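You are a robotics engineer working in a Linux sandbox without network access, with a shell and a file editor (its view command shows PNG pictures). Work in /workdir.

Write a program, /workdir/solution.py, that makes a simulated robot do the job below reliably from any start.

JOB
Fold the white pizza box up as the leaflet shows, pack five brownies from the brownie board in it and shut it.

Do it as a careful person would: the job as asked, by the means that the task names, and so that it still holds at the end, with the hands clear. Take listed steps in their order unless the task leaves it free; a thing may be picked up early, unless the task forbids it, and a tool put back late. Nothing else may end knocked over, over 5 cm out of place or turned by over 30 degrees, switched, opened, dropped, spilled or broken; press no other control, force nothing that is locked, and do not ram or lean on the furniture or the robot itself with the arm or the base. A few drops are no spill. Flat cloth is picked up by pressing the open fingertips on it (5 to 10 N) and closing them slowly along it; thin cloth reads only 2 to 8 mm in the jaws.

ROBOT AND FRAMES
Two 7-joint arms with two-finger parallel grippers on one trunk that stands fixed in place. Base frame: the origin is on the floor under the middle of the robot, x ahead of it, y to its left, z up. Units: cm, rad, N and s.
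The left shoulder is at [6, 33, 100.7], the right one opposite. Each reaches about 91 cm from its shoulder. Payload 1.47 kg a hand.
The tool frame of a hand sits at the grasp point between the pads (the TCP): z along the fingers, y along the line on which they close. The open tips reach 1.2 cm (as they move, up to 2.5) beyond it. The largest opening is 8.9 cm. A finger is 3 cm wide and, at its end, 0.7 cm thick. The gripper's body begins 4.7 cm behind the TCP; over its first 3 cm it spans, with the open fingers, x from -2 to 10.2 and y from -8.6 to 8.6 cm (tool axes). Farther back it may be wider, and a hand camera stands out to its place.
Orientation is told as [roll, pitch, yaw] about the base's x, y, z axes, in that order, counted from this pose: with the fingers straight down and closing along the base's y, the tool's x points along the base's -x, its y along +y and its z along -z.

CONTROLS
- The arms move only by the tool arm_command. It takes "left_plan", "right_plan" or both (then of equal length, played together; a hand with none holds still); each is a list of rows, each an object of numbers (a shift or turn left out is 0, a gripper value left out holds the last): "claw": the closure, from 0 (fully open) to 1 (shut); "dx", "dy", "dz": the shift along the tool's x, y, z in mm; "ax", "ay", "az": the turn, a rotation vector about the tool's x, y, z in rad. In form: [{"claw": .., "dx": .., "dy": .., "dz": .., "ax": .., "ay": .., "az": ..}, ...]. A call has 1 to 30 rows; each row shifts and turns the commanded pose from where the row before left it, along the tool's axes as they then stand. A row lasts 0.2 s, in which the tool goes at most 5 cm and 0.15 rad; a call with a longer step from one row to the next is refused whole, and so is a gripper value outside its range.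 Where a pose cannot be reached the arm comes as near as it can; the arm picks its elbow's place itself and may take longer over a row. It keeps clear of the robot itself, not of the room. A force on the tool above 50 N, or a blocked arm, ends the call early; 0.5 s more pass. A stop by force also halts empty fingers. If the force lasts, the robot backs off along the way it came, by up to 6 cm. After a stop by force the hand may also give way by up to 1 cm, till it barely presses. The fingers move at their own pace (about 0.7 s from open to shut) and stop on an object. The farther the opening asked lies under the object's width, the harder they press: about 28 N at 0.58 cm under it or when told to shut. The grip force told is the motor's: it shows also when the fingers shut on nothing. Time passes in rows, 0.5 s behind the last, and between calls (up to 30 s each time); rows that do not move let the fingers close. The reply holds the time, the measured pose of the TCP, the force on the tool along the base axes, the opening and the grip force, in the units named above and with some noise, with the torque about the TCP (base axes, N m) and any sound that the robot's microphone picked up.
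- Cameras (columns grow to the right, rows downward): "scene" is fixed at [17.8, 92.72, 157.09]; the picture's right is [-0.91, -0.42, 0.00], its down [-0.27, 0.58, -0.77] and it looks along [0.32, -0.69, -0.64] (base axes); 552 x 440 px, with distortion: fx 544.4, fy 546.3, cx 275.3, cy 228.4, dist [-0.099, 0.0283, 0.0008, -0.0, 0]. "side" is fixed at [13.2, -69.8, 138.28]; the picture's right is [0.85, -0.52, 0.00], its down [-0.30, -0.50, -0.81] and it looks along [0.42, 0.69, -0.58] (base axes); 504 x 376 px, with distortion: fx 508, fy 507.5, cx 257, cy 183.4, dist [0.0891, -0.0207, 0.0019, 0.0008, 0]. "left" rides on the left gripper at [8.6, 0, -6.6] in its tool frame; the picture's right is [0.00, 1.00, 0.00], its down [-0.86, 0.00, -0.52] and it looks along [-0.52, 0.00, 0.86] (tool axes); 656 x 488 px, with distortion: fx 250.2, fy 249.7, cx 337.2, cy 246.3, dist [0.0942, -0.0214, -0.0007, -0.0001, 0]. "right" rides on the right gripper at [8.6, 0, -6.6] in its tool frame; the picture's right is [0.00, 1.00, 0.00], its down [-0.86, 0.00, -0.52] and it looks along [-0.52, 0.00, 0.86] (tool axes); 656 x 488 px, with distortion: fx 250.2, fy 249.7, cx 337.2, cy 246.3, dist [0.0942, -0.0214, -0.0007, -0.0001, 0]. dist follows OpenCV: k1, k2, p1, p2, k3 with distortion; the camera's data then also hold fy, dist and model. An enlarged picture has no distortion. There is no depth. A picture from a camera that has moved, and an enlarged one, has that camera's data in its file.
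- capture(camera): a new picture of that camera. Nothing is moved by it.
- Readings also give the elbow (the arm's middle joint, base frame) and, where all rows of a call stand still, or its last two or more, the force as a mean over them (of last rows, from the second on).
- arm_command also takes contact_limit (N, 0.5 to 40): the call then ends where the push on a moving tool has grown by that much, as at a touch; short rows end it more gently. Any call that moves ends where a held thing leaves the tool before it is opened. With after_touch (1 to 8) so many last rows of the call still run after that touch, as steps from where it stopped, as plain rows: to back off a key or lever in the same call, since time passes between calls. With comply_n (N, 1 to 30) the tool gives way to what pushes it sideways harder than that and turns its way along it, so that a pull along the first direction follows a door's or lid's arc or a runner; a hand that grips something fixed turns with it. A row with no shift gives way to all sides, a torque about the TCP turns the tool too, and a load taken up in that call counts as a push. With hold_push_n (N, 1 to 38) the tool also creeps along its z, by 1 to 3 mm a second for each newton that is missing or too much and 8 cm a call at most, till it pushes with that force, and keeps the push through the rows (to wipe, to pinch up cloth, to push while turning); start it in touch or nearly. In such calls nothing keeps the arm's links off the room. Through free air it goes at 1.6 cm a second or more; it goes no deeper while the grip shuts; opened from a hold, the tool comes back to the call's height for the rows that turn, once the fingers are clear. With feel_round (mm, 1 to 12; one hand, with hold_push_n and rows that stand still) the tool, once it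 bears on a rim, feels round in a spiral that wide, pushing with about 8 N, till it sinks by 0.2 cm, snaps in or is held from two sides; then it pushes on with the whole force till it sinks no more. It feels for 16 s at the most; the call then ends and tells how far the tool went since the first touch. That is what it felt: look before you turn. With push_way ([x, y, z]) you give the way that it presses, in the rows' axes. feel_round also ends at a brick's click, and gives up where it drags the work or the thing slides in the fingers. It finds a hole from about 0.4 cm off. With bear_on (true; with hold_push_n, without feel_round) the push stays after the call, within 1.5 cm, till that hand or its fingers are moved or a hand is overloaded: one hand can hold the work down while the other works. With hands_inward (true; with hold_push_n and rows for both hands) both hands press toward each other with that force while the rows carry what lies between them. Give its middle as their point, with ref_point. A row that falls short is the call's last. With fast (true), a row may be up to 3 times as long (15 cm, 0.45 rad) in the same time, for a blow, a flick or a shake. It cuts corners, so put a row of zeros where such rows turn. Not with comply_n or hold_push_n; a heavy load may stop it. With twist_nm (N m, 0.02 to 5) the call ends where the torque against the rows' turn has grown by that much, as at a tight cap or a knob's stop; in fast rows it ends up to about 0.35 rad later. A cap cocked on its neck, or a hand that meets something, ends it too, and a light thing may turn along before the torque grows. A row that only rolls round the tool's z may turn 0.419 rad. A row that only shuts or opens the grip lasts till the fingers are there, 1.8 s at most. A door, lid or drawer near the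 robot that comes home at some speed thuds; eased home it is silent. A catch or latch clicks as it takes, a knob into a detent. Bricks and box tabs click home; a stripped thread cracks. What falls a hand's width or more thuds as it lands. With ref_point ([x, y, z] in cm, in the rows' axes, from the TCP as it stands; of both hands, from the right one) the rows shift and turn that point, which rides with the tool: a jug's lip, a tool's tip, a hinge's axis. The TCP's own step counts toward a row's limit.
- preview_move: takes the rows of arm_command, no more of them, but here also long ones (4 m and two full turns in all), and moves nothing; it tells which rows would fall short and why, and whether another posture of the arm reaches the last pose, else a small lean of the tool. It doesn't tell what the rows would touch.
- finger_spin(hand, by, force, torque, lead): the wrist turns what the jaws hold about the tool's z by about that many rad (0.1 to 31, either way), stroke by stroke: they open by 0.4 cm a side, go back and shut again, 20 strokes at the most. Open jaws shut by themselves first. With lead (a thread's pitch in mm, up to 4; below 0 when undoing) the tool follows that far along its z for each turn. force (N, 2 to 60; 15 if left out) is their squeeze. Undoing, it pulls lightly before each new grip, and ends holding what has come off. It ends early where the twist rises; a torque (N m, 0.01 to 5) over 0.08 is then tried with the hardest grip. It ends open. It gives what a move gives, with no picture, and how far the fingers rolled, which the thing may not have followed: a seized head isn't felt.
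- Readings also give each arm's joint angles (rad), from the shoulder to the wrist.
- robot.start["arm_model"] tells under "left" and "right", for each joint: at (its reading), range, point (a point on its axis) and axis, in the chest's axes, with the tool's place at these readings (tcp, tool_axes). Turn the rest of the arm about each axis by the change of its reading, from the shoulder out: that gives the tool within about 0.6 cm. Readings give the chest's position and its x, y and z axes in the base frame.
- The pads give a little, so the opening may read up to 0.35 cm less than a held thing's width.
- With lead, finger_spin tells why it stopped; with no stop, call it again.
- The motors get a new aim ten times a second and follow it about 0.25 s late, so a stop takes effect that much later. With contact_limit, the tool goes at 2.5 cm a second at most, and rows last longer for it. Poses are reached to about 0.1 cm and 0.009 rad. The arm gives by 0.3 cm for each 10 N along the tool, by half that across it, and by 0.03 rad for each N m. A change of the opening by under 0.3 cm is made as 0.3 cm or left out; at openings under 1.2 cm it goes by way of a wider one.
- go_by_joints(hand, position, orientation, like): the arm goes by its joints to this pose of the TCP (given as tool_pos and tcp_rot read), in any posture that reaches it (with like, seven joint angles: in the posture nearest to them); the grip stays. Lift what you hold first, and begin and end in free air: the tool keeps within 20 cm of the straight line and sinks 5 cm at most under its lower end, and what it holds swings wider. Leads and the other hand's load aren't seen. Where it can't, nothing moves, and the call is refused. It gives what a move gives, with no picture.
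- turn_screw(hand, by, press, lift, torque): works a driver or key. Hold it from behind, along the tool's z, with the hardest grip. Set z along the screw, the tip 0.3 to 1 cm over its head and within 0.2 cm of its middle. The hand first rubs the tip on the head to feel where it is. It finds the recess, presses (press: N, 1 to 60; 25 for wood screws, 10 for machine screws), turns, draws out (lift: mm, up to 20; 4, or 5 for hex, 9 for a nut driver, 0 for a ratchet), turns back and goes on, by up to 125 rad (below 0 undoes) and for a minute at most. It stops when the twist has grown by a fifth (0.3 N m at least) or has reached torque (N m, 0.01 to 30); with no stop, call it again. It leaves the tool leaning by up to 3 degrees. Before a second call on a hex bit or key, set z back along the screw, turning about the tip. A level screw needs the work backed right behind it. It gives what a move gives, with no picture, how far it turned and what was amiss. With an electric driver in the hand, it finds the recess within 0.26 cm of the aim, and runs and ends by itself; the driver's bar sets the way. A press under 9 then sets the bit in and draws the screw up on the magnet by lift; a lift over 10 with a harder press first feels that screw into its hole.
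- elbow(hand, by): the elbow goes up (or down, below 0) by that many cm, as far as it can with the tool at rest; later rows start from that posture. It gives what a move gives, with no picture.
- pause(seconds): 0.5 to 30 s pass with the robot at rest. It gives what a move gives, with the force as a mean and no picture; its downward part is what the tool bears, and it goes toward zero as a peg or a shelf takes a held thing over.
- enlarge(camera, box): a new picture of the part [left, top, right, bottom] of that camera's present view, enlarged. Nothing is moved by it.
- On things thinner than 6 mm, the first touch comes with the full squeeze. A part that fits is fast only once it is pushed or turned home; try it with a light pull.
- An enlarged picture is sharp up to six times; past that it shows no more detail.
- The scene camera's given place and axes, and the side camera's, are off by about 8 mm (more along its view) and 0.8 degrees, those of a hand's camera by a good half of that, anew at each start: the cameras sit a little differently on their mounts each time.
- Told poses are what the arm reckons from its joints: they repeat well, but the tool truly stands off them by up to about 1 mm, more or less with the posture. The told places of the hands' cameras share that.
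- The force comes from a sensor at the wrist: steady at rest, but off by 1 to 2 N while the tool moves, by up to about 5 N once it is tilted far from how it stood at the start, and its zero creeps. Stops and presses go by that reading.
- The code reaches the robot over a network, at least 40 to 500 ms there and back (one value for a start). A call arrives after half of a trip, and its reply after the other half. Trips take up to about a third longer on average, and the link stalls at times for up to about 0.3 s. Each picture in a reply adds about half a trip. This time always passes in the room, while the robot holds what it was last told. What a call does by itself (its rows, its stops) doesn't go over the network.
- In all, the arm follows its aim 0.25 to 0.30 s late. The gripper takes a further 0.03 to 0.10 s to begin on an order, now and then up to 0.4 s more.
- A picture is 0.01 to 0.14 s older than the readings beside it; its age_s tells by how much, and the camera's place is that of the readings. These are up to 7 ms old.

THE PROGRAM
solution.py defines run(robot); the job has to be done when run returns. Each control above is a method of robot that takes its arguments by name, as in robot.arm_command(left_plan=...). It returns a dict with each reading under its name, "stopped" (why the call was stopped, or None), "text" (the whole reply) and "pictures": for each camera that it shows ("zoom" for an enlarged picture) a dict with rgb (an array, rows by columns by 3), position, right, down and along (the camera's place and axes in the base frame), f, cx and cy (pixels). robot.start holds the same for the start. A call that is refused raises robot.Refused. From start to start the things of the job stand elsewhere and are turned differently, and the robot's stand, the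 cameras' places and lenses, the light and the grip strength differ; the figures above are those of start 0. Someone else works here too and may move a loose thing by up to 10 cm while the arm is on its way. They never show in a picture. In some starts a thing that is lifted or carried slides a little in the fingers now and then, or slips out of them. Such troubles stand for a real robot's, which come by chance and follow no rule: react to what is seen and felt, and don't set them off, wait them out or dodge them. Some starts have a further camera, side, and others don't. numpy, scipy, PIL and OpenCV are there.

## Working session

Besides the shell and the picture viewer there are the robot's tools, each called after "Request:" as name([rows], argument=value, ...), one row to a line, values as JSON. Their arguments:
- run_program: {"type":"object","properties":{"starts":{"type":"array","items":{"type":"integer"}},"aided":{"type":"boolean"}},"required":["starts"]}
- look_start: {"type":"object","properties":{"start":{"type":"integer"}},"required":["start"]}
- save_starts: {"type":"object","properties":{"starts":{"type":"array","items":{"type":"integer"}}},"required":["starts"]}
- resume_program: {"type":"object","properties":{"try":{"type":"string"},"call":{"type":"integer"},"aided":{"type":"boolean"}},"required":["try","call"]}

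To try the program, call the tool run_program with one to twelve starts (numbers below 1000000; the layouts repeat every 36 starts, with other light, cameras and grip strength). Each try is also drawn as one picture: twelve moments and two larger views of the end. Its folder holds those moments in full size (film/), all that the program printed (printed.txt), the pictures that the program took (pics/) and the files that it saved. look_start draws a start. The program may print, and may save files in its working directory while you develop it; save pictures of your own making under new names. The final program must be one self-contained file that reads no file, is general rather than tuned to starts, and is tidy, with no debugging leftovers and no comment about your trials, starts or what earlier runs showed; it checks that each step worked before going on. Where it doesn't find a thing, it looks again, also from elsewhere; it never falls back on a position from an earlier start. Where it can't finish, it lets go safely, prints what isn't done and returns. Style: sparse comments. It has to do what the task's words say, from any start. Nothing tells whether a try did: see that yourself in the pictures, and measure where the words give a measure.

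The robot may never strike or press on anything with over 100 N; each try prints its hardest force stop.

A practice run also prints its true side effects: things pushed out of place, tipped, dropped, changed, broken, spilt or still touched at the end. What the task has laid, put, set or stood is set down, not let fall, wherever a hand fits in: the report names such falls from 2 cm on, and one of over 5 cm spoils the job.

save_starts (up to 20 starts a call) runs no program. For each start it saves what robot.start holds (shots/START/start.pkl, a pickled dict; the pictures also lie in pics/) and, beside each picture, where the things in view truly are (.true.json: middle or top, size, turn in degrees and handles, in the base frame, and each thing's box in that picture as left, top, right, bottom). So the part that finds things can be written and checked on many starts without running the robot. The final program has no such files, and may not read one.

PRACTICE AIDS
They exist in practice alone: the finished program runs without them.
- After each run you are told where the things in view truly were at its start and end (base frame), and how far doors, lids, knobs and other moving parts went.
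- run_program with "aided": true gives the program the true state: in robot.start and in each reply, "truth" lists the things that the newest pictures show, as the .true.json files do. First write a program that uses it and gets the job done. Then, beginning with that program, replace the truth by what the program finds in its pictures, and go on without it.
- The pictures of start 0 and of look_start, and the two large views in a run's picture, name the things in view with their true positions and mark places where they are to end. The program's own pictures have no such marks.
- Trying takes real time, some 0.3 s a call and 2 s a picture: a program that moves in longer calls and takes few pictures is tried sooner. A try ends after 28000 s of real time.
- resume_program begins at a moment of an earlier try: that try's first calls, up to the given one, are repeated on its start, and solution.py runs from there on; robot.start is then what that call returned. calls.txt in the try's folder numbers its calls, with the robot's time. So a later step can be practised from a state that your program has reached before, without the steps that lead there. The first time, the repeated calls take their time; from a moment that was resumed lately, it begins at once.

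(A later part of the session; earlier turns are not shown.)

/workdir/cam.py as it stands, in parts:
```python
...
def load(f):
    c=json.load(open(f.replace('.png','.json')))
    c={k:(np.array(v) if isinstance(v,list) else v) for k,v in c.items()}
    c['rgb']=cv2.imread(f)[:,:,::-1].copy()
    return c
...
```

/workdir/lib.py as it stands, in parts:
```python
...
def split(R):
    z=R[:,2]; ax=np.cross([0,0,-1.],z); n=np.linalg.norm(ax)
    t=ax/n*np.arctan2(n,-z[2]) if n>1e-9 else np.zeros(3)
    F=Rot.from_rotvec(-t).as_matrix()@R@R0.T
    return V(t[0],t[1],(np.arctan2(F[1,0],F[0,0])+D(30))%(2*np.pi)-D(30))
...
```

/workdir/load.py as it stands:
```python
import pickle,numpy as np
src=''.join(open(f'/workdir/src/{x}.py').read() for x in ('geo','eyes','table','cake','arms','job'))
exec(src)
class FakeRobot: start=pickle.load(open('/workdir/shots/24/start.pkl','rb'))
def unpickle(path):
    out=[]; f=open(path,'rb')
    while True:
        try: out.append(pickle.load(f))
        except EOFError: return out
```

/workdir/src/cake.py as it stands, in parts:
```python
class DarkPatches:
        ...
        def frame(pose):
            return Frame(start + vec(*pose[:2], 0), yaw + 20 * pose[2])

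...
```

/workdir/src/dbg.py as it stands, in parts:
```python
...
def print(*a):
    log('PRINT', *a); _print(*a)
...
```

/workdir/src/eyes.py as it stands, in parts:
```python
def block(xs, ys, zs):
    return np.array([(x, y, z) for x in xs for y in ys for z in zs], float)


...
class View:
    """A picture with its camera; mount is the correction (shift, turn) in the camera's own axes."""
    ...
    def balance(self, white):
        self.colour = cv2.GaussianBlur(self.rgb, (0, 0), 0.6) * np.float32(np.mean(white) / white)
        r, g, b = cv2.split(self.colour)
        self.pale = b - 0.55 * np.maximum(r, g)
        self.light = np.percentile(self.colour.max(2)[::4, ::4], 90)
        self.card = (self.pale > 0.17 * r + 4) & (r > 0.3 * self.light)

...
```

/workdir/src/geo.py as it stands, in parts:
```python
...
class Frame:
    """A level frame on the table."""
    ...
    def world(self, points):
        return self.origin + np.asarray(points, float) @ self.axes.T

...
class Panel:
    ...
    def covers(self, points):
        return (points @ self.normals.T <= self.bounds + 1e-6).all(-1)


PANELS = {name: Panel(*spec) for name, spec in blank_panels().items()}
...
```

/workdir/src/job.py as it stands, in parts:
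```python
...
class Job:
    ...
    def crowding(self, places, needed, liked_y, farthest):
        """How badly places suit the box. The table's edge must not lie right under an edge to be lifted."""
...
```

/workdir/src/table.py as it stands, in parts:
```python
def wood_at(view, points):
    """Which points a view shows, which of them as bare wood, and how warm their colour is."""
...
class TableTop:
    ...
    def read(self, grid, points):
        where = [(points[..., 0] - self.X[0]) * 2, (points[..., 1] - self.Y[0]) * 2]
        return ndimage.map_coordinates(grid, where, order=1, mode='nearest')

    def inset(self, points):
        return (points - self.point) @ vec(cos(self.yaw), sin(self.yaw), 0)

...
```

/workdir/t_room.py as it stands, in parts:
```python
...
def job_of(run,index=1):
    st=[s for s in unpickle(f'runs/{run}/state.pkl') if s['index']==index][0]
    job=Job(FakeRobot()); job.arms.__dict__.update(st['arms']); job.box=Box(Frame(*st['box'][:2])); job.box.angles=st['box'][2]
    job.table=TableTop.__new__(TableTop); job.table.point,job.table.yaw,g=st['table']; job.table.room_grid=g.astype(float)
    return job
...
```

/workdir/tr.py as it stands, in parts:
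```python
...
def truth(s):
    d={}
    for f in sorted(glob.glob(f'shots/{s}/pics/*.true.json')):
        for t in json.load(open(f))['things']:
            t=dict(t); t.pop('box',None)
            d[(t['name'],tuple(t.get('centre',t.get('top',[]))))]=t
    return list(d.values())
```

View /workdir/v/a.png

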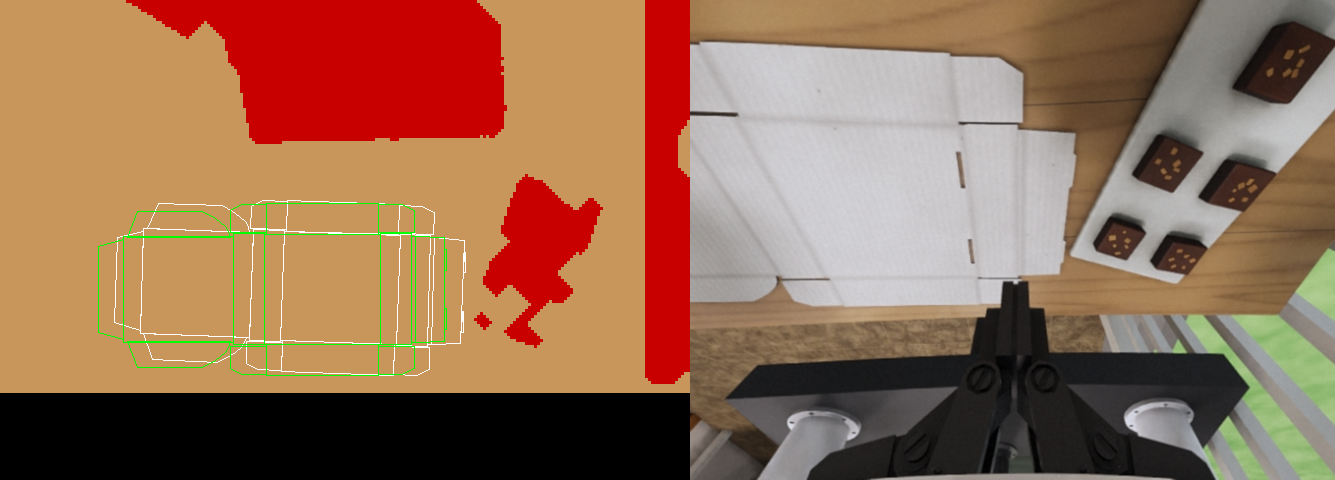

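```bash
cd /workdir && cat tr.py; python3 - <<'E'
from tr import *
for t in truth(30): 
    if 'now' not in t: print({k:v for k,v in t.items() if k in('name','centre','size','yaw')})
E
for d in runs/0[7-9]* runs/10*; do [ -f $d/views.pkl ] && grep -q "^== 1 " $d/log.txt && grep -q "^== 0 " $d/log.txt && echo -n "${d#runs/} "; done; echo; grep -h COVERED runs/0[7-9]*/log.txt runs/10*/log.txt | sort | uniq -c
```

```text
import json,glob
def truth(s):
    d={}
    for f in sorted(glob.glob(f'shots/{s}/pics/*.true.json')):
        for t in json.load(open(f))['things']:
            t=dict(t); t.pop('box',None)
            d[(t['name'],tuple(t.get('centre',t.get('top',[]))))]=t
    return list(d.values())
{'name': 'white pizza box', 'centre': [51.7, 8.1, 74.2], 'size': [18.3, 19.3, 0.3], 'yaw': -2.0}
{'name': 'brownie', 'centre': [56.8, -20.8, 75.9], 'size': [4.0, 4.0, 1.8], 'yaw': -113.0}
{'name': 'white pizza box inside', 'size': [15.6, 15.6], 'yaw': -2.0}
{'name': 'brownie', 'centre': [48.7, -18.0, 75.9], 'size': [4.0, 4.0, 1.8], 'yaw': -111.0}
{'name': 'brownie', 'centre': [54.3, -27.8, 75.9], 'size': [4.0, 4.0, 1.8], 'yaw': -106.0}
{'name': 'brownie', 'centre': [63.6, -27.1, 75.9], 'size': [4.0, 4.0, 1.8], 'yaw': -109.0}
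{'name': 'brownie', 'centre': [46.3, -25.0, 75.9], 'size': [4.0, 4.0, 1.8], 'yaw': -104.0}
{'name': 'brownie board', 'centre': [55.6, -24.3, 74.5], 'size': [15.0, 26.0, 1.0], 'yaw': -109.0}
070_start0 070_start12 070_start14 070_start20 070_start31 070_start35 070_start4 070_start5 072_start12 072_start13 072_start2 072_start4 073_start37 073_start39 073_start42 073_start43 073_start44 073_start45 073_start46 073_start47 073_start51 073_start52 073_start53 073_start54 076_start38 076_start49 076_start57 076_start58 076_start59 076_start60 076_start61 076_start64 076_start65 076_start66 076_start68 080_start67 080_start69 080_start70 080_start72 080_start76 080_start77 080_start80 080_start84 080_start86 080_start87 080_start91 080_start92 081_start100 081_start101 081_start102 081_start103 081_start104 081_start105 081_start106 081_start107 081_start108 081_start109 081_start110 081_start112 090_start111 090_start114 090_start115 090_start117 090_start118 090_start119 090_start121 090_start124 090_start125 090_start126 090_start129 090_start130 100_start113 100_start123 105_start138 105_start142 105_start144 105_start146 
      1     c = _cov(views, points); log('  COVERED', round(c, 3)); return c
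     83   COVERED 0.0
      1   COVERED 0.021
      2   COVERED 0.031
      1   COVERED 0.052
      1   COVERED 0.053
      1   COVERED 0.073
      1   COVERED 0.13
      1   COVERED 0.135
      1   COVERED 0.146
      1   COVERED 0.177
      1   COVERED 0.208
      1   COVERED 0.219
      1   COVERED 0.24
      1   COVERED 0.244
      1   COVERED 0.269
      1   COVERED 0.276
      3   COVERED 0.292
      1   COVERED 0.302
      1   COVERED 0.33
      1   COVERED 0.333
      1   COVERED 0.357
      1   COVERED 0.362
      3   COVERED 0.385
      1   COVERED 0.393
      2   COVERED 0.394
      1   COVERED 0.396
      1   COVERED 0.402
      1   COVERED 0.415
      1   COVERED 0.426
      1   COVERED 0.448
      1   COVERED 0.457
      1   COVERED 0.458
      1   COVERED 0.5
      1   COVERED 0.51
      1   COVERED 0.512
      1   COVERED 0.521
      3   COVERED 0.542
      1   COVERED 0.562
      1   COVERED 0.573
      1   COVERED 0.583
      1   COVERED 0.62
      4   COVERED 0.635
      1   COVERED 0.639
      1   COVERED 0.677
      1   COVERED 0.719
      1   COVERED 0.729
      1   COVERED 0.75
      3   COVERED 0.758
      3   COVERED 0.765
      3   COVERED 0.774
      2   COVERED 0.781
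      6   COVERED 0.788
      5   COVERED 0.794
      8   COVERED 0.8
      3   COVERED 0.806
      1   COVERED 0.812
      2   COVERED 0.818
      3   COVERED 0.824
      1   COVERED 0.829
      2   COVERED 0.853
      1   COVERED 0.861
      1   COVERED 0.875
      2   COVERED 0.879
      3   COVERED 0.882
      2   COVERED 0.886
      5   COVERED 0.889
      2   COVERED 0.912
      1   COVERED 0.914
      6   COVERED 0.917
      1   COVERED 0.935
     61   COVERED 0.944
      3   COVERED 0.971
     22   COVERED 0.972
     28   COVERED 1.0
```

```bash
cd /workdir && cat > t_map.py <<'E'
from t_room import *
from tr import truth
import os
out={}
for d in sorted(glob.glob('runs/0[7-9]*')+glob.glob('runs/10*')):
    run=d[5:]
    if not os.path.exists(d+'/views.pkl'): continue
    L=open(d+'/log.txt').read()
    if '== 0 ' not in L or '== 1 ' not in L: continue
    job=job_of(run); vs=[]
    for e in unpickle(d+'/views.pkl'):
        if e[0]=='view' and e[8].startswith('find'):
            _,id,p,name,hands,mount,white,tru,step=e
            v=View(dict(p,rgb=cv2.imread(f'{d}/snap_{id}.png')[:,:,::-1]),name,hands,job_mounts[name] if (job_mounts:=[s for s in unpickle(d+'/state.pkl') if s['index']==1][0]['mounts']) else 0)
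            v.balance([s for s in unpickle(d+'/state.pkl') if s['index']==1][0]['whites'][name]); vs.append(v)
    T=job.table; cells=block(T.X,T.Y,[74]).reshape(len(T.X),len(T.Y),3)
    W=[wood_at(v,cells) for v in vs[:-2]]
    b=[t for t in truth(int(run.split('start')[1])%36) if t['name']=='brownie board'][0]
    out[run]=([(a,b_) for a,b_,_ in W],b)
pickle.dump(out,open('v/maps.pkl','wb'))
E
time python3 t_map.py
cat > t_map2.py <<'E'
from t_room import *
M=pickle.load(open('v/maps.pkl','rb'))
W,b=M['105_start138']; ims=[]
for shown,brown in W:
    im=np.zeros((*shown.shape,3),np.uint8); im[shown]=(0,0,200); im[brown]=(90,150,200); ims.append(cv2.resize(np.ascontiguousarray(im[::-1,::-1][30:-20,40:-20]),None,fx=2,fy=2,interpolation=0))
cv2.imwrite('v/a.png',np.vstack([np.hstack(ims[:3]),np.hstack(ims[3:6])]))
E
python3 t_map2.py
```

```text
Traceback (most recent call last):
  File "/workdir/t_map.py", line 18, in <module>
    b=[t for t in truth(int(run.split('start')[1])%36) if t['name']=='brownie board'][0]
      ~~~~~~~~~~~~~~~~~~~~~~~~~~~~~~~~~~~~~~~~~~~~~~~~~~~~~~~~~~~~~~~~~~~~~~~~~~~~~~~^^^
IndexError: list index out of range

real	0m3.231s
user	0m2.773s
sys	0m0.262s
Traceback (most recent call last):
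  File "/workdir/t_map2.py", line 2, in <module>
    M=pickle.load(open('v/maps.pkl','rb'))
                  ~~~~^^^^^^^^^^^^^^^^^^^
FileNotFoundError: [Errno 2] No such file or directory: 'v/maps.pkl'
```

View /workdir/v/a.png

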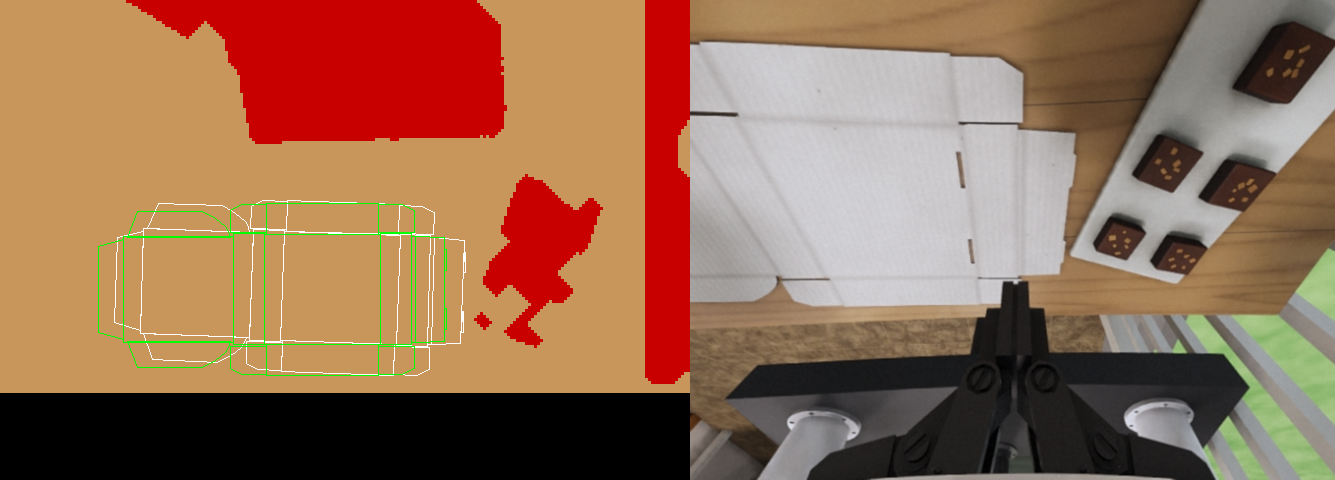

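```bash
cd /workdir && python3 - <<'E'
from load import *
from tr import truth
import glob,os
B={}
for s in range(36):
    for t in truth(s):
        if t['name']=='brownie board': B[s]=t
for d in sorted(glob.glob('runs/0[5-9]*')+glob.glob('runs/10*')):
    s=int(d.split('start')[1])%36
    if s in B or not os.path.exists(d+'/views.pkl'): continue
    for e in unpickle(d+'/views.pkl'):
        if e[0]=='view' and len(e)>8 and e[8].startswith('find'):
            for t in e[7] or []:
                if t['name']=='brownie board': B[s]=t
print(len(B),[s for s in range(36) if s not in B]); pickle.dump(B,open('v/boards.pkl','wb'))
E
sed -i "s/    b=\[t for t in truth.*/    b=pickle.load(open('v\/boards.pkl','rb')).get(int(run.split('start')[1])%36)/" t_map.py; time python3 t_map.py; python3 t_map2.py
```

```text
30 [4, 15, 18, 23, 26, 27]
real	0m54.938s
user	0m50.982s
sys	0m1.827s
```

View /workdir/v/a.png

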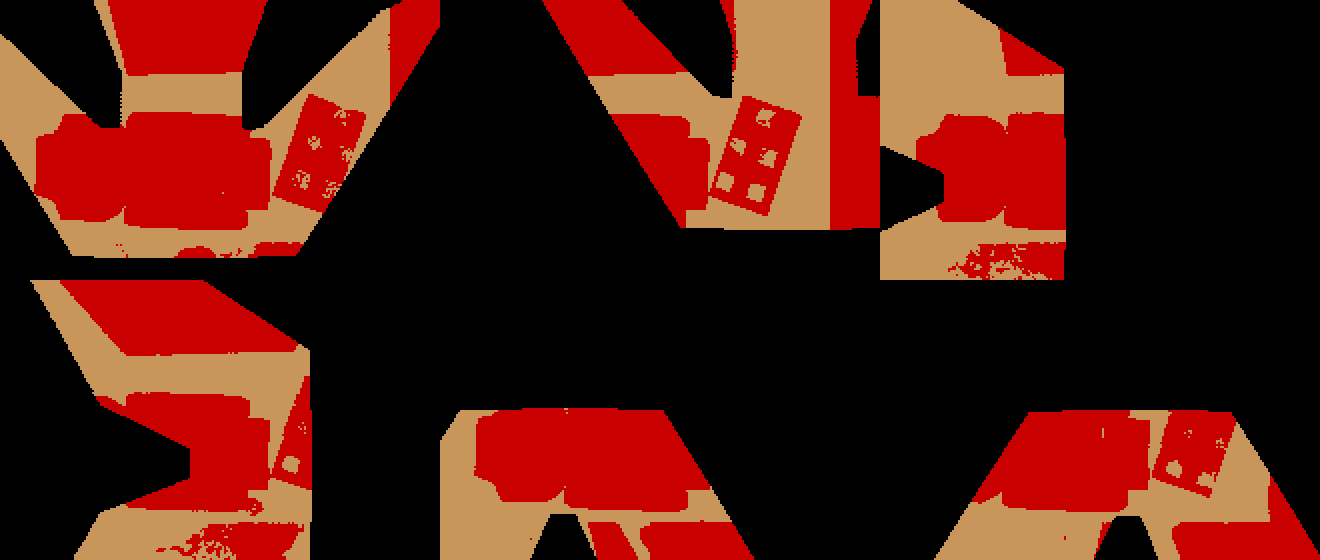

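```bash
cd /workdir && cat > t_map3.py <<'E'
from t_room import *
M=pickle.load(open('v/maps.pkl','rb')); ims=[]
def large(mask,cells=120):
    labels,_=ndimage.label(mask); return mask&(np.bincount(labels.ravel())[labels]>cells)
for run,(W,b) in M.items():
    job=job_of(run); T=job.table; cells=block(T.X,T.Y,[74]).reshape(len(T.X),len(T.Y),3)
    local=job.box.frame.local(cells); blank=ndimage.binary_dilation(np.any([p.covers(local) for p in PANELS.values()],0),iterations=3)
    seen=sum(w[0].astype(int) for w in W)*~blank; res=[]; takens=[]
    for f in (lambda m:m,large):
        wood=sum(f(w[1]).astype(int) for w in W)*~blank
        taken=(seen>0)&~ndimage.binary_closing(wood>0)&(T.inset(cells)>1.5)
        taken=ndimage.binary_closing(ndimage.binary_opening(taken,iterations=2),iterations=6); takens.append(taken)
        if b:
            l=Frame(b['centre'],b['yaw']).local(cells); on=(np.abs(l[...,0])<7.5)&(np.abs(l[...,1])<13)&~blank&(cells[...,1]>-24)&(T.inset(cells)>1.5)
            room=ndimage.distance_transform_edt(~taken)/2
            res.append(f'{taken[on].mean():.2f}/{room[on].max():.1f}' if on.any() else '-')
    extra=takens[1]&~takens[0]&(cells[...,1]>-10)&(cells[...,1]<50)&(T.inset(cells)<32)
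    print(run[1:].replace('_start',':'),*res,extra.sum(),end=' | ')
E
python3 t_map3.py
```

```text
70:0 - - 0 | 70:12 0.55/4.0 0.77/3.0 0 | 70:14 - - 0 | 70:20 - - 0 | 70:31 0.56/3.5 0.79/2.1 0 | 70:35 - - 0 | 70:4 0 | 70:5 - - 0 | 72:12 0.56/4.0 0.81/2.5 0 | 72:13 0.59/2.1 0.95/1.1 0 | 72:2 - - 0 | 72:4 0 | 73:37 0.83/1.8 0.95/1.1 0 | 73:39 0.80/3.5 0.97/1.4 0 | 73:42 0.61/2.5 0.91/0.7 0 | 73:43 0.78/1.8 0.93/0.7 0 | 73:44 0.87/1.4 0.98/0.5 0 | 73:45 0.39/4.7 0.92/0.7 0 | 73:46 0.57/2.1 0.88/0.7 0 | 73:47 - - 0 | 73:51 0 | 73:52 0.72/1.8 0.74/0.5 0 | 73:53 0.89/2.8 0.98/1.1 0 | 73:54 0 | 76:38 - - 0 | 76:49 0.72/2.1 0.95/0.7 0 | 76:57 0.85/1.4 0.95/0.7 0 | 76:58 0.73/3.2 0.76/3.2 0 | 76:59 0 | 76:60 0.47/3.9 0.87/0.5 0 | 76:61 0.88/1.1 0.95/0.7 0 | 76:64 0.95/1.1 0.98/0.7 0 | 76:65 0.99/0.5 0.99/0.5 0 | 76:66 0.60/2.8 0.89/2.1 0 | 76:68 - - 0 | 80:67 0.65/2.5 0.97/0.7 0 | 80:69 0.00/1.1 0.00/1.1 0 | 80:70 - - 0 | 80:72 - - 0 | 80:76 0 | 80:77 - - 0 | 80:80 0.86/1.8 0.99/0.5 0 | 80:84 0.65/3.5 0.79/2.5 0 | 80:86 - - 0 | 80:87 0 | 80:91 0.89/3.6 0.98/1.4 0 | 80:92 - - 0 | 81:100 0.97/0.7 0.98/0.5 0 | 81:101 0.89/3.2 0.89/3.2 0 | 81:102 0.78/2.5 1.00/0.5 0 | 81:103 0.62/2.8 0.94/0.7 0 | 81:104 - - 0 | 81:105 0.40/0.7 0.40/0.7 0 | 81:106 - - 0 | 81:107 - - 0 | 81:108 - - 0 | 81:109 0.82/2.1 0.94/1.1 0 | 81:110 - - 0 | 81:112 0 | 90:111 0.76/3.4 0.99/1.1 0 | 90:114 0.61/2.5 0.93/0.7 0 | 90:115 0.76/2.1 0.87/0.7 0 | 90:117 0.52/3.8 0.92/0.7 0 | 90:118 0.46/2.5 0.90/0.7 0 | 90:119 - - 0 | 90:121 0.43/2.1 0.96/0.7 0 | 90:124 0.70/1.8 0.75/0.5 0 | 90:125 0.89/2.5 0.98/1.1 0 | 90:126 0 | 90:129 0.77/1.4 0.96/0.7 0 | 90:130 0.93/1.1 0.98/0.5 0 | 00:113 - - 0 | 00:123 0 | 05:138 0.66/2.7 0.95/1.1 0 | 05:142 - - 0 | 05:144 - - 0 | 05:146 - - 0 | 
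```

```bash
cd /workdir && cat > t_map4.py <<'E'
from t_room import *
M=pickle.load(open('v/maps.pkl','rb')); ims=[]
def large(mask,cells=120):
    labels,_=ndimage.label(mask); return mask&(np.bincount(labels.ravel())[labels]>cells)
ZONE=np.vstack([block(np.arange(-12.5,-11.2,.25),np.arange(-24.3,-21,.25),[0]),block(np.arange(-2.5,.8,.25),np.arange(-24.3,-21,.25),[0])])
OLD=Job.FLAT_ROOM
NEW=np.vstack([OLD,block(np.arange(-13,2,.5),np.arange(-25,-20.5,.5),[0])])
seenl=set()
for run,(W,b) in sorted(M.items(),key=lambda kv:int(kv[0].split('start')[1])%36):
    if not b: continue
    job=job_of(run); T=job.table; cells=block(T.X,T.Y,[74]).reshape(len(T.X),len(T.Y),3)
    local=job.box.frame.local(cells); blank=ndimage.binary_dilation(np.any([p.covers(local) for p in PANELS.values()],0),iterations=3)
    seen=sum(w[0].astype(int) for w in W)*~blank; res=[]
    def clear(place):
        l=np.abs(Frame(b['centre'],b['yaw']).local(Frame(place,T.yaw).world(ZONE))[:,:2])-(7.5,13)
        return (np.linalg.norm(np.maximum(l,0),axis=1)+np.minimum(l.max(1),0)).min()
    for f,need in ((lambda m:m,OLD),(large,NEW)):
        wood=sum(f(w[1]).astype(int) for w in W)*~blank
        taken=(seen>0)&~ndimage.binary_closing(wood>0)&(T.inset(cells)>1.5)
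        taken=ndimage.binary_closing(ndimage.binary_opening(taken,iterations=2),iterations=6)
        T.room_grid=ndimage.distance_transform_edt(~taken)/2
        places=block(np.arange(36,62,.5),np.arange(-6,20),[74]); c=job.crowding(places,need,10,68); g=places[c.argmin()]
        near=g+block(np.arange(-4,4.1,.5),np.arange(-4,4.1,.5),[0]); near=near[np.linalg.norm(near-g,axis=1)<4]; ok=near[job.crowding(near,need,10,68)<c.min()+2]
        res.append(f'g({g[0]:.1f},{g[1]:.0f}) c{c.min():.1f} clear {clear(g):.1f} worst {min(map(clear,ok)):.1f} n{len(ok)} y{ok[:,1].min()-g[1]:.1f}..{ok[:,1].max()-g[1]:.1f}')
    s=int(run.split('start')[1])
    if min(float(r.split('worst ')[1].split()[0]) for r in res)<3 or res[0][:10]!=res[1][:10]: print(s%36,s,*res,sep=' | ')
E
python3 t_map4.py
```

```text
0 | 0 | g(44.5,10) c0.9 clear 2.7 worst -0.6 n101 y-3.5..3.5 | g(44.5,10) c0.9 clear 2.7 worst -0.6 n101 y-3.5..3.5
0 | 72 | g(44.5,10) c0.9 clear 2.7 worst -0.6 n101 y-3.5..3.5 | g(44.5,10) c0.9 clear 2.7 worst -0.6 n101 y-3.5..3.5
0 | 108 | g(44.5,10) c0.9 clear 2.7 worst -0.6 n101 y-3.5..3.5 | g(44.5,10) c0.9 clear 2.7 worst -0.6 n101 y-3.5..3.5
0 | 144 | g(44.5,10) c0.9 clear 2.7 worst -0.6 n101 y-3.5..3.5 | g(44.5,10) c0.9 clear 2.7 worst -0.6 n101 y-3.5..3.5
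3 | 39 | g(49.5,10) c0.0 clear 5.7 worst 2.1 n112 y-3.5..3.5 | g(49.5,10) c0.0 clear 5.7 worst 2.1 n112 y-3.5..3.5
3 | 111 | g(49.0,10) c0.0 clear 5.8 worst 2.2 n101 y-3.5..3.5 | g(49.0,10) c0.0 clear 5.8 worst 2.2 n101 y-3.5..3.5
9 | 45 | g(49.0,10) c0.0 clear 6.3 worst 2.8 n101 y-3.5..3.5 | g(49.0,10) c0.0 clear 6.3 worst 2.8 n101 y-3.5..3.5
9 | 117 | g(49.0,10) c0.0 clear 6.3 worst 2.8 n101 y-3.5..3.5 | g(49.0,10) c0.0 clear 6.3 worst 2.8 n101 y-3.5..3.5
12 | 12 | g(49.0,10) c0.0 clear 1.7 worst -1.9 n101 y-3.5..3.5 | g(49.0,10) c0.0 clear 1.7 worst -1.9 n101 y-3.5..3.5
12 | 12 | g(49.0,10) c0.0 clear 1.7 worst -1.9 n101 y-3.5..3.5 | g(49.0,10) c0.0 clear 1.7 worst -1.9 n101 y-3.5..3.5
12 | 84 | g(49.0,10) c0.0 clear 1.7 worst -1.9 n101 y-3.5..3.5 | g(49.0,10) c0.0 clear 1.7 worst -1.9 n101 y-3.5..3.5
17 | 53 | g(49.5,12) c0.0 clear 3.2 worst 2.7 n96 y-3.0..3.5 | g(49.5,12) c0.0 clear 3.2 worst 2.7 n89 y-2.5..3.5
17 | 125 | g(49.5,13) c0.1 clear 3.5 worst 2.7 n104 y-3.5..3.5 | g(49.5,13) c0.1 clear 3.5 worst 2.7 n101 y-3.5..3.5
19 | 91 | g(53.5,11) c0.5 clear 2.5 worst 0.3 n95 y-2.5..3.5 | g(53.5,12) c0.6 clear 3.5 worst 1.0 n98 y-3.0..3.5
21 | 57 | g(53.5,10) c0.4 clear 4.3 worst 1.7 n116 y-3.5..3.5 | g(53.5,10) c0.4 clear 4.3 worst 1.7 n116 y-3.5..3.5
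21 | 129 | g(53.5,10) c0.4 clear 4.3 worst 1.7 n116 y-3.5..3.5 | g(53.5,10) c0.4 clear 4.3 worst 1.7 n116 y-3.5..3.5
30 | 66 | g(51.5,12) c0.1 clear 1.7 worst -1.6 n116 y-3.5..3.5 | g(51.5,13) c0.2 clear 2.6 worst 0.8 n98 y-2.0..3.5
30 | 102 | g(51.5,12) c0.1 clear 1.7 worst -1.1 n113 y-3.0..3.5 | g(51.5,13) c0.2 clear 2.6 worst 1.2 n89 y-1.5..3.5
30 | 138 | g(51.5,11) c0.1 clear 0.8 worst -2.1 n108 y-3.0..3.5 | g(51.5,13) c0.2 clear 2.6 worst 0.8 n95 y-2.0..3.5
31 | 31 | g(49.5,10) c0.0 clear 4.1 worst 0.4 n134 y-3.5..3.5 | g(49.5,10) c0.0 clear 4.1 worst 0.8 n126 y-3.0..3.5
31 | 67 | g(49.0,10) c0.0 clear 4.0 worst 0.4 n134 y-3.5..3.5 | g(49.0,10) c0.0 clear 4.0 worst 1.2 n119 y-2.5..3.5
31 | 103 | g(49.5,10) c0.0 clear 4.1 worst 0.4 n132 y-3.5..3.5 | g(49.5,10) c0.0 clear 4.1 worst 1.2 n117 y-2.5..3.5
```

```bash
cd /workdir && ./T 105 144 1 170; ./T 105 146 1 170
```

```text
== 1 lay it out call 15 robot 28s real 38s
  COVERED 0.583
[16] 31 r(7.78 -22.73 20.06) F(-0 -0 0) w0.00   Er[15,-32,129,0.2,0.1,-0.1]
  BROWNIES 4 of 5 0.9s -0.1 0.1 -0.2 0.4 | -0.1 0.1 -0.3 0.9 | 0.0 0.1 -0.1 -0.2 | -0.1 0.0 -0.2 -0.4
[18] 33 r(-2.67 -23.52 20.00) F(-0 -0 0) w0.00  
  BROWNIES 5 of 5 1.4s -0.1 0.1 -0.2 0.4 | -0.1 0.1 -0.3 0.9 | -0.2 0.2 -0.3 1.8 | 0.0 0.1 -0.1 -0.2 | -0.1 0.0 -0.2 -0.5
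[20] 38 r(2.39 -26.31 2.92) F(0 -0 0) w8.88  
  BROWNIES 3 of 5 0.5s -0.1 -0.0 -0.3 0.1 | -0.1 -0.1 -0.2 0.4 | -0.0 -0.0 -0.2 -0.0
[22] 42 r(2.49 -26.25 0.02) F(-0 -0 0) w8.88  stopped in row 12 (right hand): the force on the tool changed by as much as was asked; the Er[21,-32,126,0.1,0.4,-0.0]
[23] 43 r(2.51 -26.24 0.01) F(-1 -0 3) w8.88  
[24] 45 bear_on give 0.36 l(2.95 17.02 17.37) F(0 -0 0) w0.00 r(2.52 -26.23 -0.01) F(-1 0 5) w8.88
[25] 48 l(0.01 7.95 1.19) F(-0 -0 0) w0.00 |r F(-1 0 5)   El[24,25,123,0.4,0.6,0.2]
[26] 50 l(-0.24 8.03 0.20) F(-5 2 33) w0.00 |r F(-1 0 6)  
   BOX MOVED [52.9, -4.7, 74.1] -4.0 -> [51.2, -0.4, 74.2] -1.0
[27] 56 l(-10.90 23.62 0.24) F(9 -17 35) w0.00 |r F(-0 1 5)   El[16,30,129,0.2,0.2,0.2]
[28] 57 ease_off l(-0.80 9.80 0.23) F(7 -15 36) w0.00 r(11.39 -41.01 4.46) F(0 0 -0) w8.88
[29] 59 l(-0.80 9.82 9.96) F(0 -0 0) w0.00 r(11.38 -40.99 10.02) F(0 0 -0) w8.88   El[8,32,130,0.2,-0.1,0.2]
[30] 61 l(2.99 17.05 16.90) F(0 -0 -0) w0.00 r(2.97 -15.07 16.95) F(0 -0 -0) w0.00   Er[14,-28,129,0.4,0.1,0.2]
  LOOK True 191/211 1.7s at [51.    0.01 73.98] -1.2 true ([51.0, -0.1, 74.2], -1.0) 
  COVERED 0.62
[33] 65 r(8.67 -27.80 19.96) F(0 -0 -0) w0.00  
  BROWNIES 4 of 5 0.7s -0.0 0.1 -0.2 -0.4 | -0.1 0.1 -0.2 2.0 | -0.0 0.1 -0.1 -1.3 | -0.0 0.1 -0.1 1.7
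[35] 67 r(-1.80 -28.03 19.93) F(0 0 -0) w0.00  
  BROWNIES 5 of 5 1.6s -0.0 0.1 -0.2 -0.4 | -0.1 0.1 -0.2 2.0 | -0.1 0.1 -0.2 1.3 | -0.0 0.1 -0.1 -1.3 | -0.1 0.0 -0.1 -0.5
[37] 72 r(3.01 -30.72 2.94) F(0 -0 0) w8.88   Er[19,-32,127,0.1,0.3,-0.0]
  BROWNIES 3 of 5 0.4s -0.1 -0.1 -0.2 0.5 | -0.1 -0.1 -0.1 -0.2 | -0.0 -0.1 -0.2 -0.3
[39] 76 r(3.04 -30.66 -0.06) F(-0 -0 0) w8.88  stopped in row 13 (right hand): the force on the tool changed by as much as was asked; the
[40] 77 r(2.99 -30.62 -0.10) F(-1 -1 4) w8.91  
[41] 80 bear_on give 0.36 l(-4.08 26.91 16.90) F(-0 -0 0) w0.00 r(2.97 -30.62 -0.11) F(0 -1 6) w8.91
[42] 82 l(-0.03 7.86 1.05) F(-0 -0 -0) w0.00 |r F(-1 0 6)   El[22,27,125,0.3,0.4,0.2]
[43] 84 l(-0.35 8.05 0.20) F(-6 1 33) w0.00 |r F(0 1 5)  
   BOX MOVED [51.0, 0.0, 74.1] -1.0 -> [49.3, 4.0, 74.2] 2.0
[44] 89 l(-7.43 18.93 0.21) F(8 -14 32) w0.00 |r F(-0 0 5)   El[16,30,129,0.1,0.2,0.2]
[45] 90 ease_off l(-0.57 9.16 0.19) F(7 -13 32) w0.00 r(11.19 -40.55 4.44) F(0 0 -0) w8.88
[46] 92 l(-0.60 9.21 9.90) F(0 -0 0) w0.00 r(11.17 -40.52 9.97) F(0 0 -0) w8.88   El[9,32,130,0.1,-0.1,0.2]
[47] 94 l(3.00 17.16 16.87) F(0 0 0) w0.00 r(2.97 -14.98 17.00) F(0 0 -0) w0.00   Er[14,-28,129,0.4,0.1,0.2]
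  LOOK True 208/223 1.6s at [49.16  4.29 73.98] 2.1 true ([49.2, 4.2, 74.2], 2.0) 
  COVERED 0.177
[50] 99 r(8.76 -32.49 20.03) F(0 0 -0) w0.00  
  BROWNIES 4 of 5 0.8s 0.0 0.1 -0.1 -0.0 | -0.0 0.1 -0.2 1.2 | 0.0 0.1 -0.1 0.3 | -0.0 0.1 -0.2 0.8
[52] 102 r(-1.68 -32.22 19.93) F(0 0 -0) w0.00  
  BROWNIES 5 of 5 1.7s 0.0 0.1 -0.1 -0.0 | -0.0 0.1 -0.2 1.2 | -0.1 0.1 -0.3 1.1 | 0.0 0.1 -0.1 0.3 | -0.1 0.1 -0.2 -1.1
[54] 107 r(3.05 -34.85 2.90) F(0 0 -0) w8.88   Er[19,-32,127,0.1,0.3,-0.0]
  BROWNIES 3 of 5 0.4s -0.1 -0.0 -0.2 0.4 | -0.1 0.0 -0.2 -0.2 | -0.1 0.0 -0.1 -1.0
[56] 111 r(3.08 -34.85 -0.09) F(0 -1 1) w8.88 g0.5  stopped in row 12 (right hand): the force on the tool changed by as much as was asked; the
[57] 112 r(3.08 -34.87 -0.12) F(-1 -1 4) w8.88 g0.6  
[58] 114 bear_on give 0.36 l(-0.85 22.87 16.84) F(-0 -0 0) w0.00 r(3.08 -34.86 -0.13) F(-1 -0 6) w8.88
[59] 116 l(0.07 7.97 1.01) F(0 0 0) w0.00 |r F(-1 -0 6)   El[20,29,127,0.2,0.3,0.2]
[60] 118 l(-0.21 8.17 0.21) F(-3 2 32) w0.00 |r F(0 -0 5)  
   BOX MOVED [49.2, 4.2, 74.1] 2.0 -> [46.2, 8.6, 74.1] 2.0
[61] 121 l(-4.46 14.32 0.21) F(6 -12 30) w0.00 |r F(-1 -1 6)  
[62] 123 ease_off l(-0.33 8.46 0.21) F(6 -11 31) w0.00 r(11.29 -40.28 4.25) F(-0 -0 0) w8.88
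[63] 124 l(-0.46 8.51 9.95) F(-0 0 -0) w0.00 r(11.36 -40.26 10.06) F(0 0 0) w8.88   El[9,31,130,0.1,-0.1,0.3]
[64] 126 l(2.88 17.09 16.87) F(0 0 -0) w0.00 r(3.06 -14.97 17.04) F(0 -0 0) w0.00   Er[14,-28,129,0.4,0.1,0.2]
  LOOK True 251/267 0.2s at [45.92  8.94 73.98] 2.5 true ([46.0, 8.9, 74.2], 3.0) 
  COVERED 0.0
[67] 130 l(-2.09 31.00 0.86) F(-0 0 -0) w0.00 r(-1.99 -9.08 1.11) F(0 0 0) w0.00   Er[20,-24,125,0.5,0.4,0.2]
[68] 131 l(-2.16 30.98 0.20) F(-3 2 16) w0.00 r(-2.20 -9.15 0.24) F(-2 -3 16) w0.00   El[14,34,129,-0.1,0.1,-0.1]
[69] 132 l(-2.04 32.01 0.23) F(-0 -6 16) w0.00 r(-3.85 -7.95 0.24) F(4 -5 14) w0.00  
[70] 134 l(-2.00 30.87 9.98) F(0 0 -0) w0.00 r(-2.12 -9.08 10.05) F(0 -0 0) w0.00   El[6,33,130,-0.2,-0.2,-0.1]
[71] 136 l(2.94 17.06 17.05) F(0 -0 0) w0.00 r(3.03 -15.01 17.07) F(0 0 0) w0.00   Er[14,-28,129,0.4,0.1,0.2]
  LOOK True 236/252 0.3s at [44.81  9.84 73.98] 0.4 true ([44.9, 9.7, 74.2], 0.0) 
== 1 lay it out call 15 robot 24s real 35s
  COVERED 0.394
[16] 27 r(8.20 -19.12 19.94) F(-0 -1 -0) w0.00   Er[16,-32,129,0.1,0.2,-0.0]
  BROWNIES 4 of 5 0.4s 0.0 -0.1 -0.2 -0.5 | 0.0 -0.0 -0.2 -1.0 | 0.0 -0.1 -0.3 -0.5 | -0.0 0.1 -0.1 0.2
[18] 30 r(-2.78 -20.30 19.98) F(-0 -0 0) w0.00  
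  BROWNIES 6 of 5 1.6s 0.0 -0.1 -0.2 -0.5 | 0.0 -0.0 -0.2 -1.0 | 0.0 -0.1 -0.3 -0.5 | -0.0 0.0 -0.3 -0.1 | -0.0 0.1 -0.1 0.2 | -17.7 -2.5 -0.3 30.6
[20] 35 r(10.78 -27.00 2.88) F(-0 -0 -0) w8.88   Er[28,-34,120,-0.1,0.7,0.0]
  BROWNIES 4 of 5 0.3s -0.1 -0.0 -0.3 0.3 | 0.1 -0.1 -0.2 -0.3 | -0.0 -0.1 -0.2 -0.3 | 0.0 0.1 -0.1 1.1
PRINT move the box to a free place: there is no room for the fingers on the board
[22] 38 l(2.86 16.95 17.13) F(-0 -0 0) w0.00 r(10.80 -27.00 2.91) F(-0 -0 0) w8.88  
[23] 39 l(2.79 16.87 17.63) F(0 -0 0) w0.00 r(10.75 -26.97 13.97) F(-0 0 -0) w8.88  
[24] 41 l(2.88 16.95 17.05) F(0 -0 0) w0.00 r(2.97 -14.94 17.04) F(-0 0 0) w0.00   Er[20,-30,127,0.2,0.3,-0.0]
  LOOK True 234/259 0.2s at [59.1  -8.05 74.01] -5.5 true ([59.1, -8.1, 74.2], -6.0) 
  COVERED 0.394
[27] 43 r(8.32 -19.18 20.09) F(-0 -0 0) w0.00  
  BROWNIES 4 of 5 0.4s 0.0 -0.1 -0.2 -0.6 | 0.0 -0.1 -0.3 0.6 | 0.0 -0.1 -0.2 0.5 | -0.0 -0.0 -0.1 0.5
[29] 45 r(-2.72 -20.23 20.04) F(0 0 -0) w0.00  
  BROWNIES 5 of 5 1.3s 0.0 -0.1 -0.2 -0.6 | 0.0 -0.1 -0.3 0.6 | -0.0 0.0 -0.3 0.7 | 0.0 -0.1 -0.2 0.5 | -0.0 -0.0 -0.1 0.5
[31] 51 r(12.13 -24.39 2.89) F(-0 0 0) w8.84   Er[29,-34,119,-0.1,0.7,0.1]
  BROWNIES 4 of 5 0.4s -0.1 -0.2 -0.3 -0.5 | 0.0 -0.1 -0.2 0.5 | -0.4 -0.2 -0.3 0.5 | 0.1 -0.2 -0.2 -2.5
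[33] 54 r(12.18 -24.40 0.00) F(-0 -0 1) w8.88  stopped in row 12 (right hand): the force on the tool changed by as much as was asked; the
[34] 55 r(12.14 -24.38 -0.04) F(0 -0 2) w8.92 g0.8  
[35] 58 bear_on give 0.43 l(2.91 16.93 17.07) F(0 -0 0) w0.00 r(12.08 -24.35 -0.05) F(-0 0 5) w8.92
[36] 60 l(-0.23 7.97 1.15) F(-0 -0 0) w0.00 |r F(1 -0 4)   El[28,23,118,0.4,0.8,0.2]
[37] 62 l(-0.36 8.09 0.18) F(-9 4 33) w0.00 |r F(1 0 5)  
   BOX MOVED [59.1, -8.1, 74.1] -6.0 -> [56.9, -2.3, 74.2] -7.0
[38] 68 l(-8.80 27.56 0.16) F(6 -14 34) w0.00 |r F(-1 0 5)   El[22,31,126,0.1,0.4,0.2]
[39] 70 ease_off l(-0.50 10.24 0.15) F(4 -14 35) w0.00 r(17.30 -43.45 4.58) F(0 0 -0) w8.84
[40] 72 l(-0.37 10.24 10.00) F(0 0 -1) w0.00 r(17.35 -43.45 9.94) F(0 0 -0) w8.84   El[16,31,129,0.1,0.2,0.2]
[41] 74 l(3.13 17.07 17.01) F(0 0 -0) w0.00 r(3.05 -14.88 16.93) F(0 0 0) w0.00   Er[20,-25,126,0.5,0.4,0.0]
  LOOK True 219/237 1.6s at [56.78 -2.07 74.01] -6.7 true ([56.8, -2.1, 74.2], -7.0) 
  COVERED 0.357
[44] 78 r(11.67 -24.63 19.87) F(-0 0 -1) w0.00   Er[16,-32,129,0.2,0.2,-0.1]
  BROWNIES 4 of 5 0.4s 0.0 -0.0 -0.1 -0.2 | 0.0 -0.0 -0.2 0.3 | 0.0 -0.1 -0.1 0.9 | 0.0 -0.1 -0.1 0.8
[46] 80 r(0.72 -25.94 19.97) F(0 0 0) w0.00  
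  BROWNIES 6 of 5 1.4s -0.1 0.0 -0.2 0.0 | 0.0 -0.0 -0.1 -0.2 | 0.0 -0.0 -0.2 0.3 | 0.0 -0.1 -0.1 0.9 | 0.0 -0.1 -0.1 0.8 | -17.6 -2.9 -0.2 31.1
[48] 86 r(15.52 -29.40 2.83) F(0 0 -0) w8.84   Er[29,-33,119,0.0,0.7,-0.0]
  BROWNIES 4 of 5 0.5s -0.0 -0.2 -0.2 -0.2 | 0.1 -0.1 -0.1 1.8 | 0.1 -0.1 -0.1 -0.5 | -0.3 -0.2 -0.2 -0.2
[50] 90 r(15.54 -29.52 -0.06) F(-0 -0 1) w8.88  stopped in row 12 (right hand): the force on the tool changed by as much as was asked; the
[51] 91 r(15.50 -29.53 -0.10) F(1 1 3) w8.88 g1.2  
[52] 93 bear_on give 0.43 l(-3.52 28.89 17.01) F(0 0 -0) w0.00 r(15.49 -29.53 -0.10) F(0 1 5) w8.92
[53] 95 l(0.10 7.92 1.18) F(0 0 -0) w0.00 |r F(-0 1 5)   El[26,26,121,0.3,0.6,0.2]
[54] 98 l(-0.29 8.12 0.16) F(-5 1 31) w0.00 |r F(1 1 4)  
   BOX MOVED [56.8, -2.1, 74.1] -7.0 -> [54.0, 9.2, 74.1] -3.0
[55] 102 l(-6.19 20.82 0.18) F(5 -13 32) w0.00 |r F(0 1 5)   El[22,30,126,0.1,0.4,0.2]
[56] 104 ease_off l(-0.46 9.38 0.19) F(3 -13 33) w0.00 r(17.21 -43.30 4.46) F(-0 -0 0) w8.84
[57] 106 l(-0.42 9.50 9.92) F(-0 0 -0) w0.00 r(17.17 -43.24 9.91) F(0 -0 0) w8.84   El[17,31,128,0.1,0.2,0.2]
[58] 108 l(3.00 17.15 16.86) F(-0 -0 -0) w0.00 r(3.07 -14.92 16.91) F(-0 -0 0) w0.00   Er[20,-25,126,0.6,0.4,-0.1]
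  LOOK True 252/267 0.2s at [53.82  9.56 74.01] -3.4 true ([53.9, 9.5, 74.1], -3.0) 
```

```bash
cd /workdir && for d in runs/07[2-9]* runs/08* runs/09* runs/10*; do [ -f $d/log.txt ] || continue; awk -v d=$d '/^== /{p=($2==1)} p && /bear_on/{b++} p && /LOOK/{n++; match($0,/at \[[^]]*\]/); s=s substr($0,RSTART+3,RLENGTH-3)} p&&/stopped in/&&!/as much as/{st++} END{if(b) print substr(d,6), b, n, st+0, s}' $d/log.txt; done; ./T 100 113 1 170 | tail -22
```

```text
072_start12 2 3 0 [53.12  4.73 74.05][49.82  9.69 74.05][49.34  9.91 74.05]
072_start13 2 2 0 [61.06  4.26 74.04][56.61  9.54 74.04]
072_start2 1 2 0 [53.15  8.48 74.  ][53.44 10.02 74.  ]
073_start39 1 2 0 [49.45  9.18 73.9 ][49.35  9.84 73.9 ]
073_start42 1 2 0 [49.3   9.36 74.06][49.44 10.01 74.06]
073_start44 1 2 0 [50.52  9.31 73.97][50.    9.88 73.97]
073_start53 1 3 0 [52.88 12.03 74.06][50.43 11.88 74.06][49.88 11.89 74.06]
076_start38 1 2 0 [53.05  8.37 73.96][53.47 10.01 73.96]
076_start49 1 1 0 [57.24  9.5  73.99]
076_start58 1 2 0 [48.61  9.29 74.07][49.44  9.89 74.07]
076_start61 2 3 2 [60.9   0.46 73.95][55.68  8.8  73.95][54.3   9.99 73.95]
076_start66 1 1 0 [51.48 11.49 73.99]
080_start69 1 2 0 [50.32  9.56 73.93][49.88  9.89 73.93]
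080_start72 1 2 0 [49.38  4.35 74.  ][45.09 10.28 74.  ]
080_start77 1 3 0 [52.42  8.82 74.03][50.55  9.94 74.03][50.13  9.97 74.03]
080_start80 1 2 0 [50.14  9.19 73.97][49.58  9.83 73.97]
080_start84 1 3 0 [51.22  8.88 73.85][49.96  9.89 73.85][49.51  9.94 73.85]
080_start86 1 2 0 [50.24  8.88 73.98][49.32  9.95 73.98]
080_start92 1 3 0 [ 60.93 -10.67  73.97][52.91  9.33 73.97][53.38 10.07 73.97]
081_start102 1 1 0 [51.75 11.56 73.98]
081_start105 1 2 0 [50.44  9.4  73.97][49.89  9.82 73.97]
081_start108 1 2 0 [48.81  4.48 73.97][45.08 10.12 73.97]
081_start110 1 2 0 [53.16  8.61 73.94][53.46  9.96 73.94]
090_start111 1 2 0 [49.03  9.24 73.99][49.04 10.   73.99]
090_start114 1 2 0 [49.02  9.38 74.  ][49.07 10.02 74.  ]
090_start121 2 3 0 [64.75 -1.12 73.96][61.05  3.6  73.96][56.58  9.21 73.96]
090_start125 1 3 0 [53.06 12.91 73.96][50.82 12.99 73.96][50.22 13.01 73.96]
090_start130 1 2 0 [48.18  9.44 73.97][48.94 10.06 73.97]
100_start113 1 2 2 [54.18  2.25 74.02][50.19  9.98 74.02]
102_start113 1 3 0 [52.94  4.29 74.02][50.33  9.91 74.02][49.95 10.01 74.02]
103_start113 1 2 0 [52.24  6.16 74.02][50.19  9.97 74.02]
105_start144 3 4 0 [51.    0.01 73.98][49.16  4.29 73.98][45.92  8.94 73.98][44.81  9.84 73.98]
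105_start146 2 3 0 [59.1  -8.05 74.01][56.78 -2.07 74.01][53.82  9.56 74.01]
  BROWNIES 3 of 5 0.4s 0.1 0.4 -0.3 0.2 | 0.0 0.1 -0.1 -0.1 | 0.1 -0.0 -0.1 1.1
[22] 38 r(-8.69 -29.06 -0.07) F(-1 0 1) w8.88  stopped in row 13 (right hand): the force on the tool changed by as much as was asked; the
[23] 40 r(-8.69 -29.07 -0.11) F(0 0 5) w8.92 g0.8  
[24] 42 bear_on give 0.65 l(2.99 17.04 16.66) F(0 0 0) w0.00 r(-8.71 -29.05 -0.12) F(1 -1 7) w8.92
[25] 44 l(-0.11 8.07 1.07) F(-0 0 0) w0.00 |r F(0 -0 8)   El[23,24,123,0.4,0.5,0.2]
[26] 45 l(-0.12 8.36 0.17) F(-3 6 26) w0.00 |r F(1 -1 6)  
   BOX MOVED [55.4, -5.9, 74.1] 33.0 -> [54.2, 2.3, 74.2] 28.0
[27] 47 l(5.95 19.05 0.21) F(0 0 0) w0.00  stopped in row 8 (left hand): the force on the tool passed its limit at 50 N (the readings El[21,29,126,0.1,0.4,0.3]
PRINT move the box to a free place: stopped in row 8 (left hand): the force on the tool passed its limit at 50 N (the readings are from after the stop)
[28] 49 ease_off l(5.96 19.00 0.22) F(0 -0 0) w0.00 r(-7.06 -30.43 4.51) F(0 0 -0) w8.88
[29] 50 l(6.05 18.90 0.23) F(-0 0 -0) w0.00 r(-7.07 -30.43 4.51) F(0 0 -0) w8.88  
[30] 51 l(6.09 18.81 13.97) F(0 0 -0) w0.00 r(-7.09 -30.41 13.99) F(-0 -0 -1) w8.88   El[14,30,129,0.1,0.1,0.3]
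[31] 55 l(3.04 16.92 17.03) F(-0 0 -0) w0.00 r(3.02 -15.10 17.07) F(0 -0 0) w0.00  
  LOOK True 213/228 1.5s at [54.18  2.25 74.02] 28.0 true ([54.2, 2.3, 74.2], 28.0) 
  COVERED 0.0
[34] 59 l(-1.96 30.96 1.08) F(-0 -0 0) w0.00 r(-2.03 -8.99 1.16) F(-0 -0 -0) w0.00  
[35] 61 l(-2.13 31.12 0.17) F(-3 3 17) w0.00 r(-2.23 -9.03 0.22) F(-3 0 15) w0.00  
   BOX MOVED [54.2, 2.3, 74.2] 28.0 -> [50.3, 10.0, 74.1] 1.0
[36] 64 l(14.27 37.84 0.18) F(-7 -0 16) w0.00 r(-7.08 3.58 0.21) F(1 -5 14) w0.00   El[19,36,127,-0.2,0.3,0.0] Er[21,-21,124,0.7,0.5,0.0]
[37] 65 l(-0.45 32.39 9.99) F(0 0 -1) w0.00 r(-3.21 -8.02 10.06) F(0 0 -0) w0.00   El[13,35,130,-0.2,0.1,0.0]
[38] 66 l(3.08 17.01 16.96) F(0 0 -1) w0.00 r(3.04 -15.02 17.05) F(-0 0 -0) w0.00   Er[17,-26,128,0.5,0.3,0.0]
  LOOK True 240/254 0.3s at [50.19  9.98 74.02] 1.3 true ([50.2, 10.0, 74.2], 1.0) 
```

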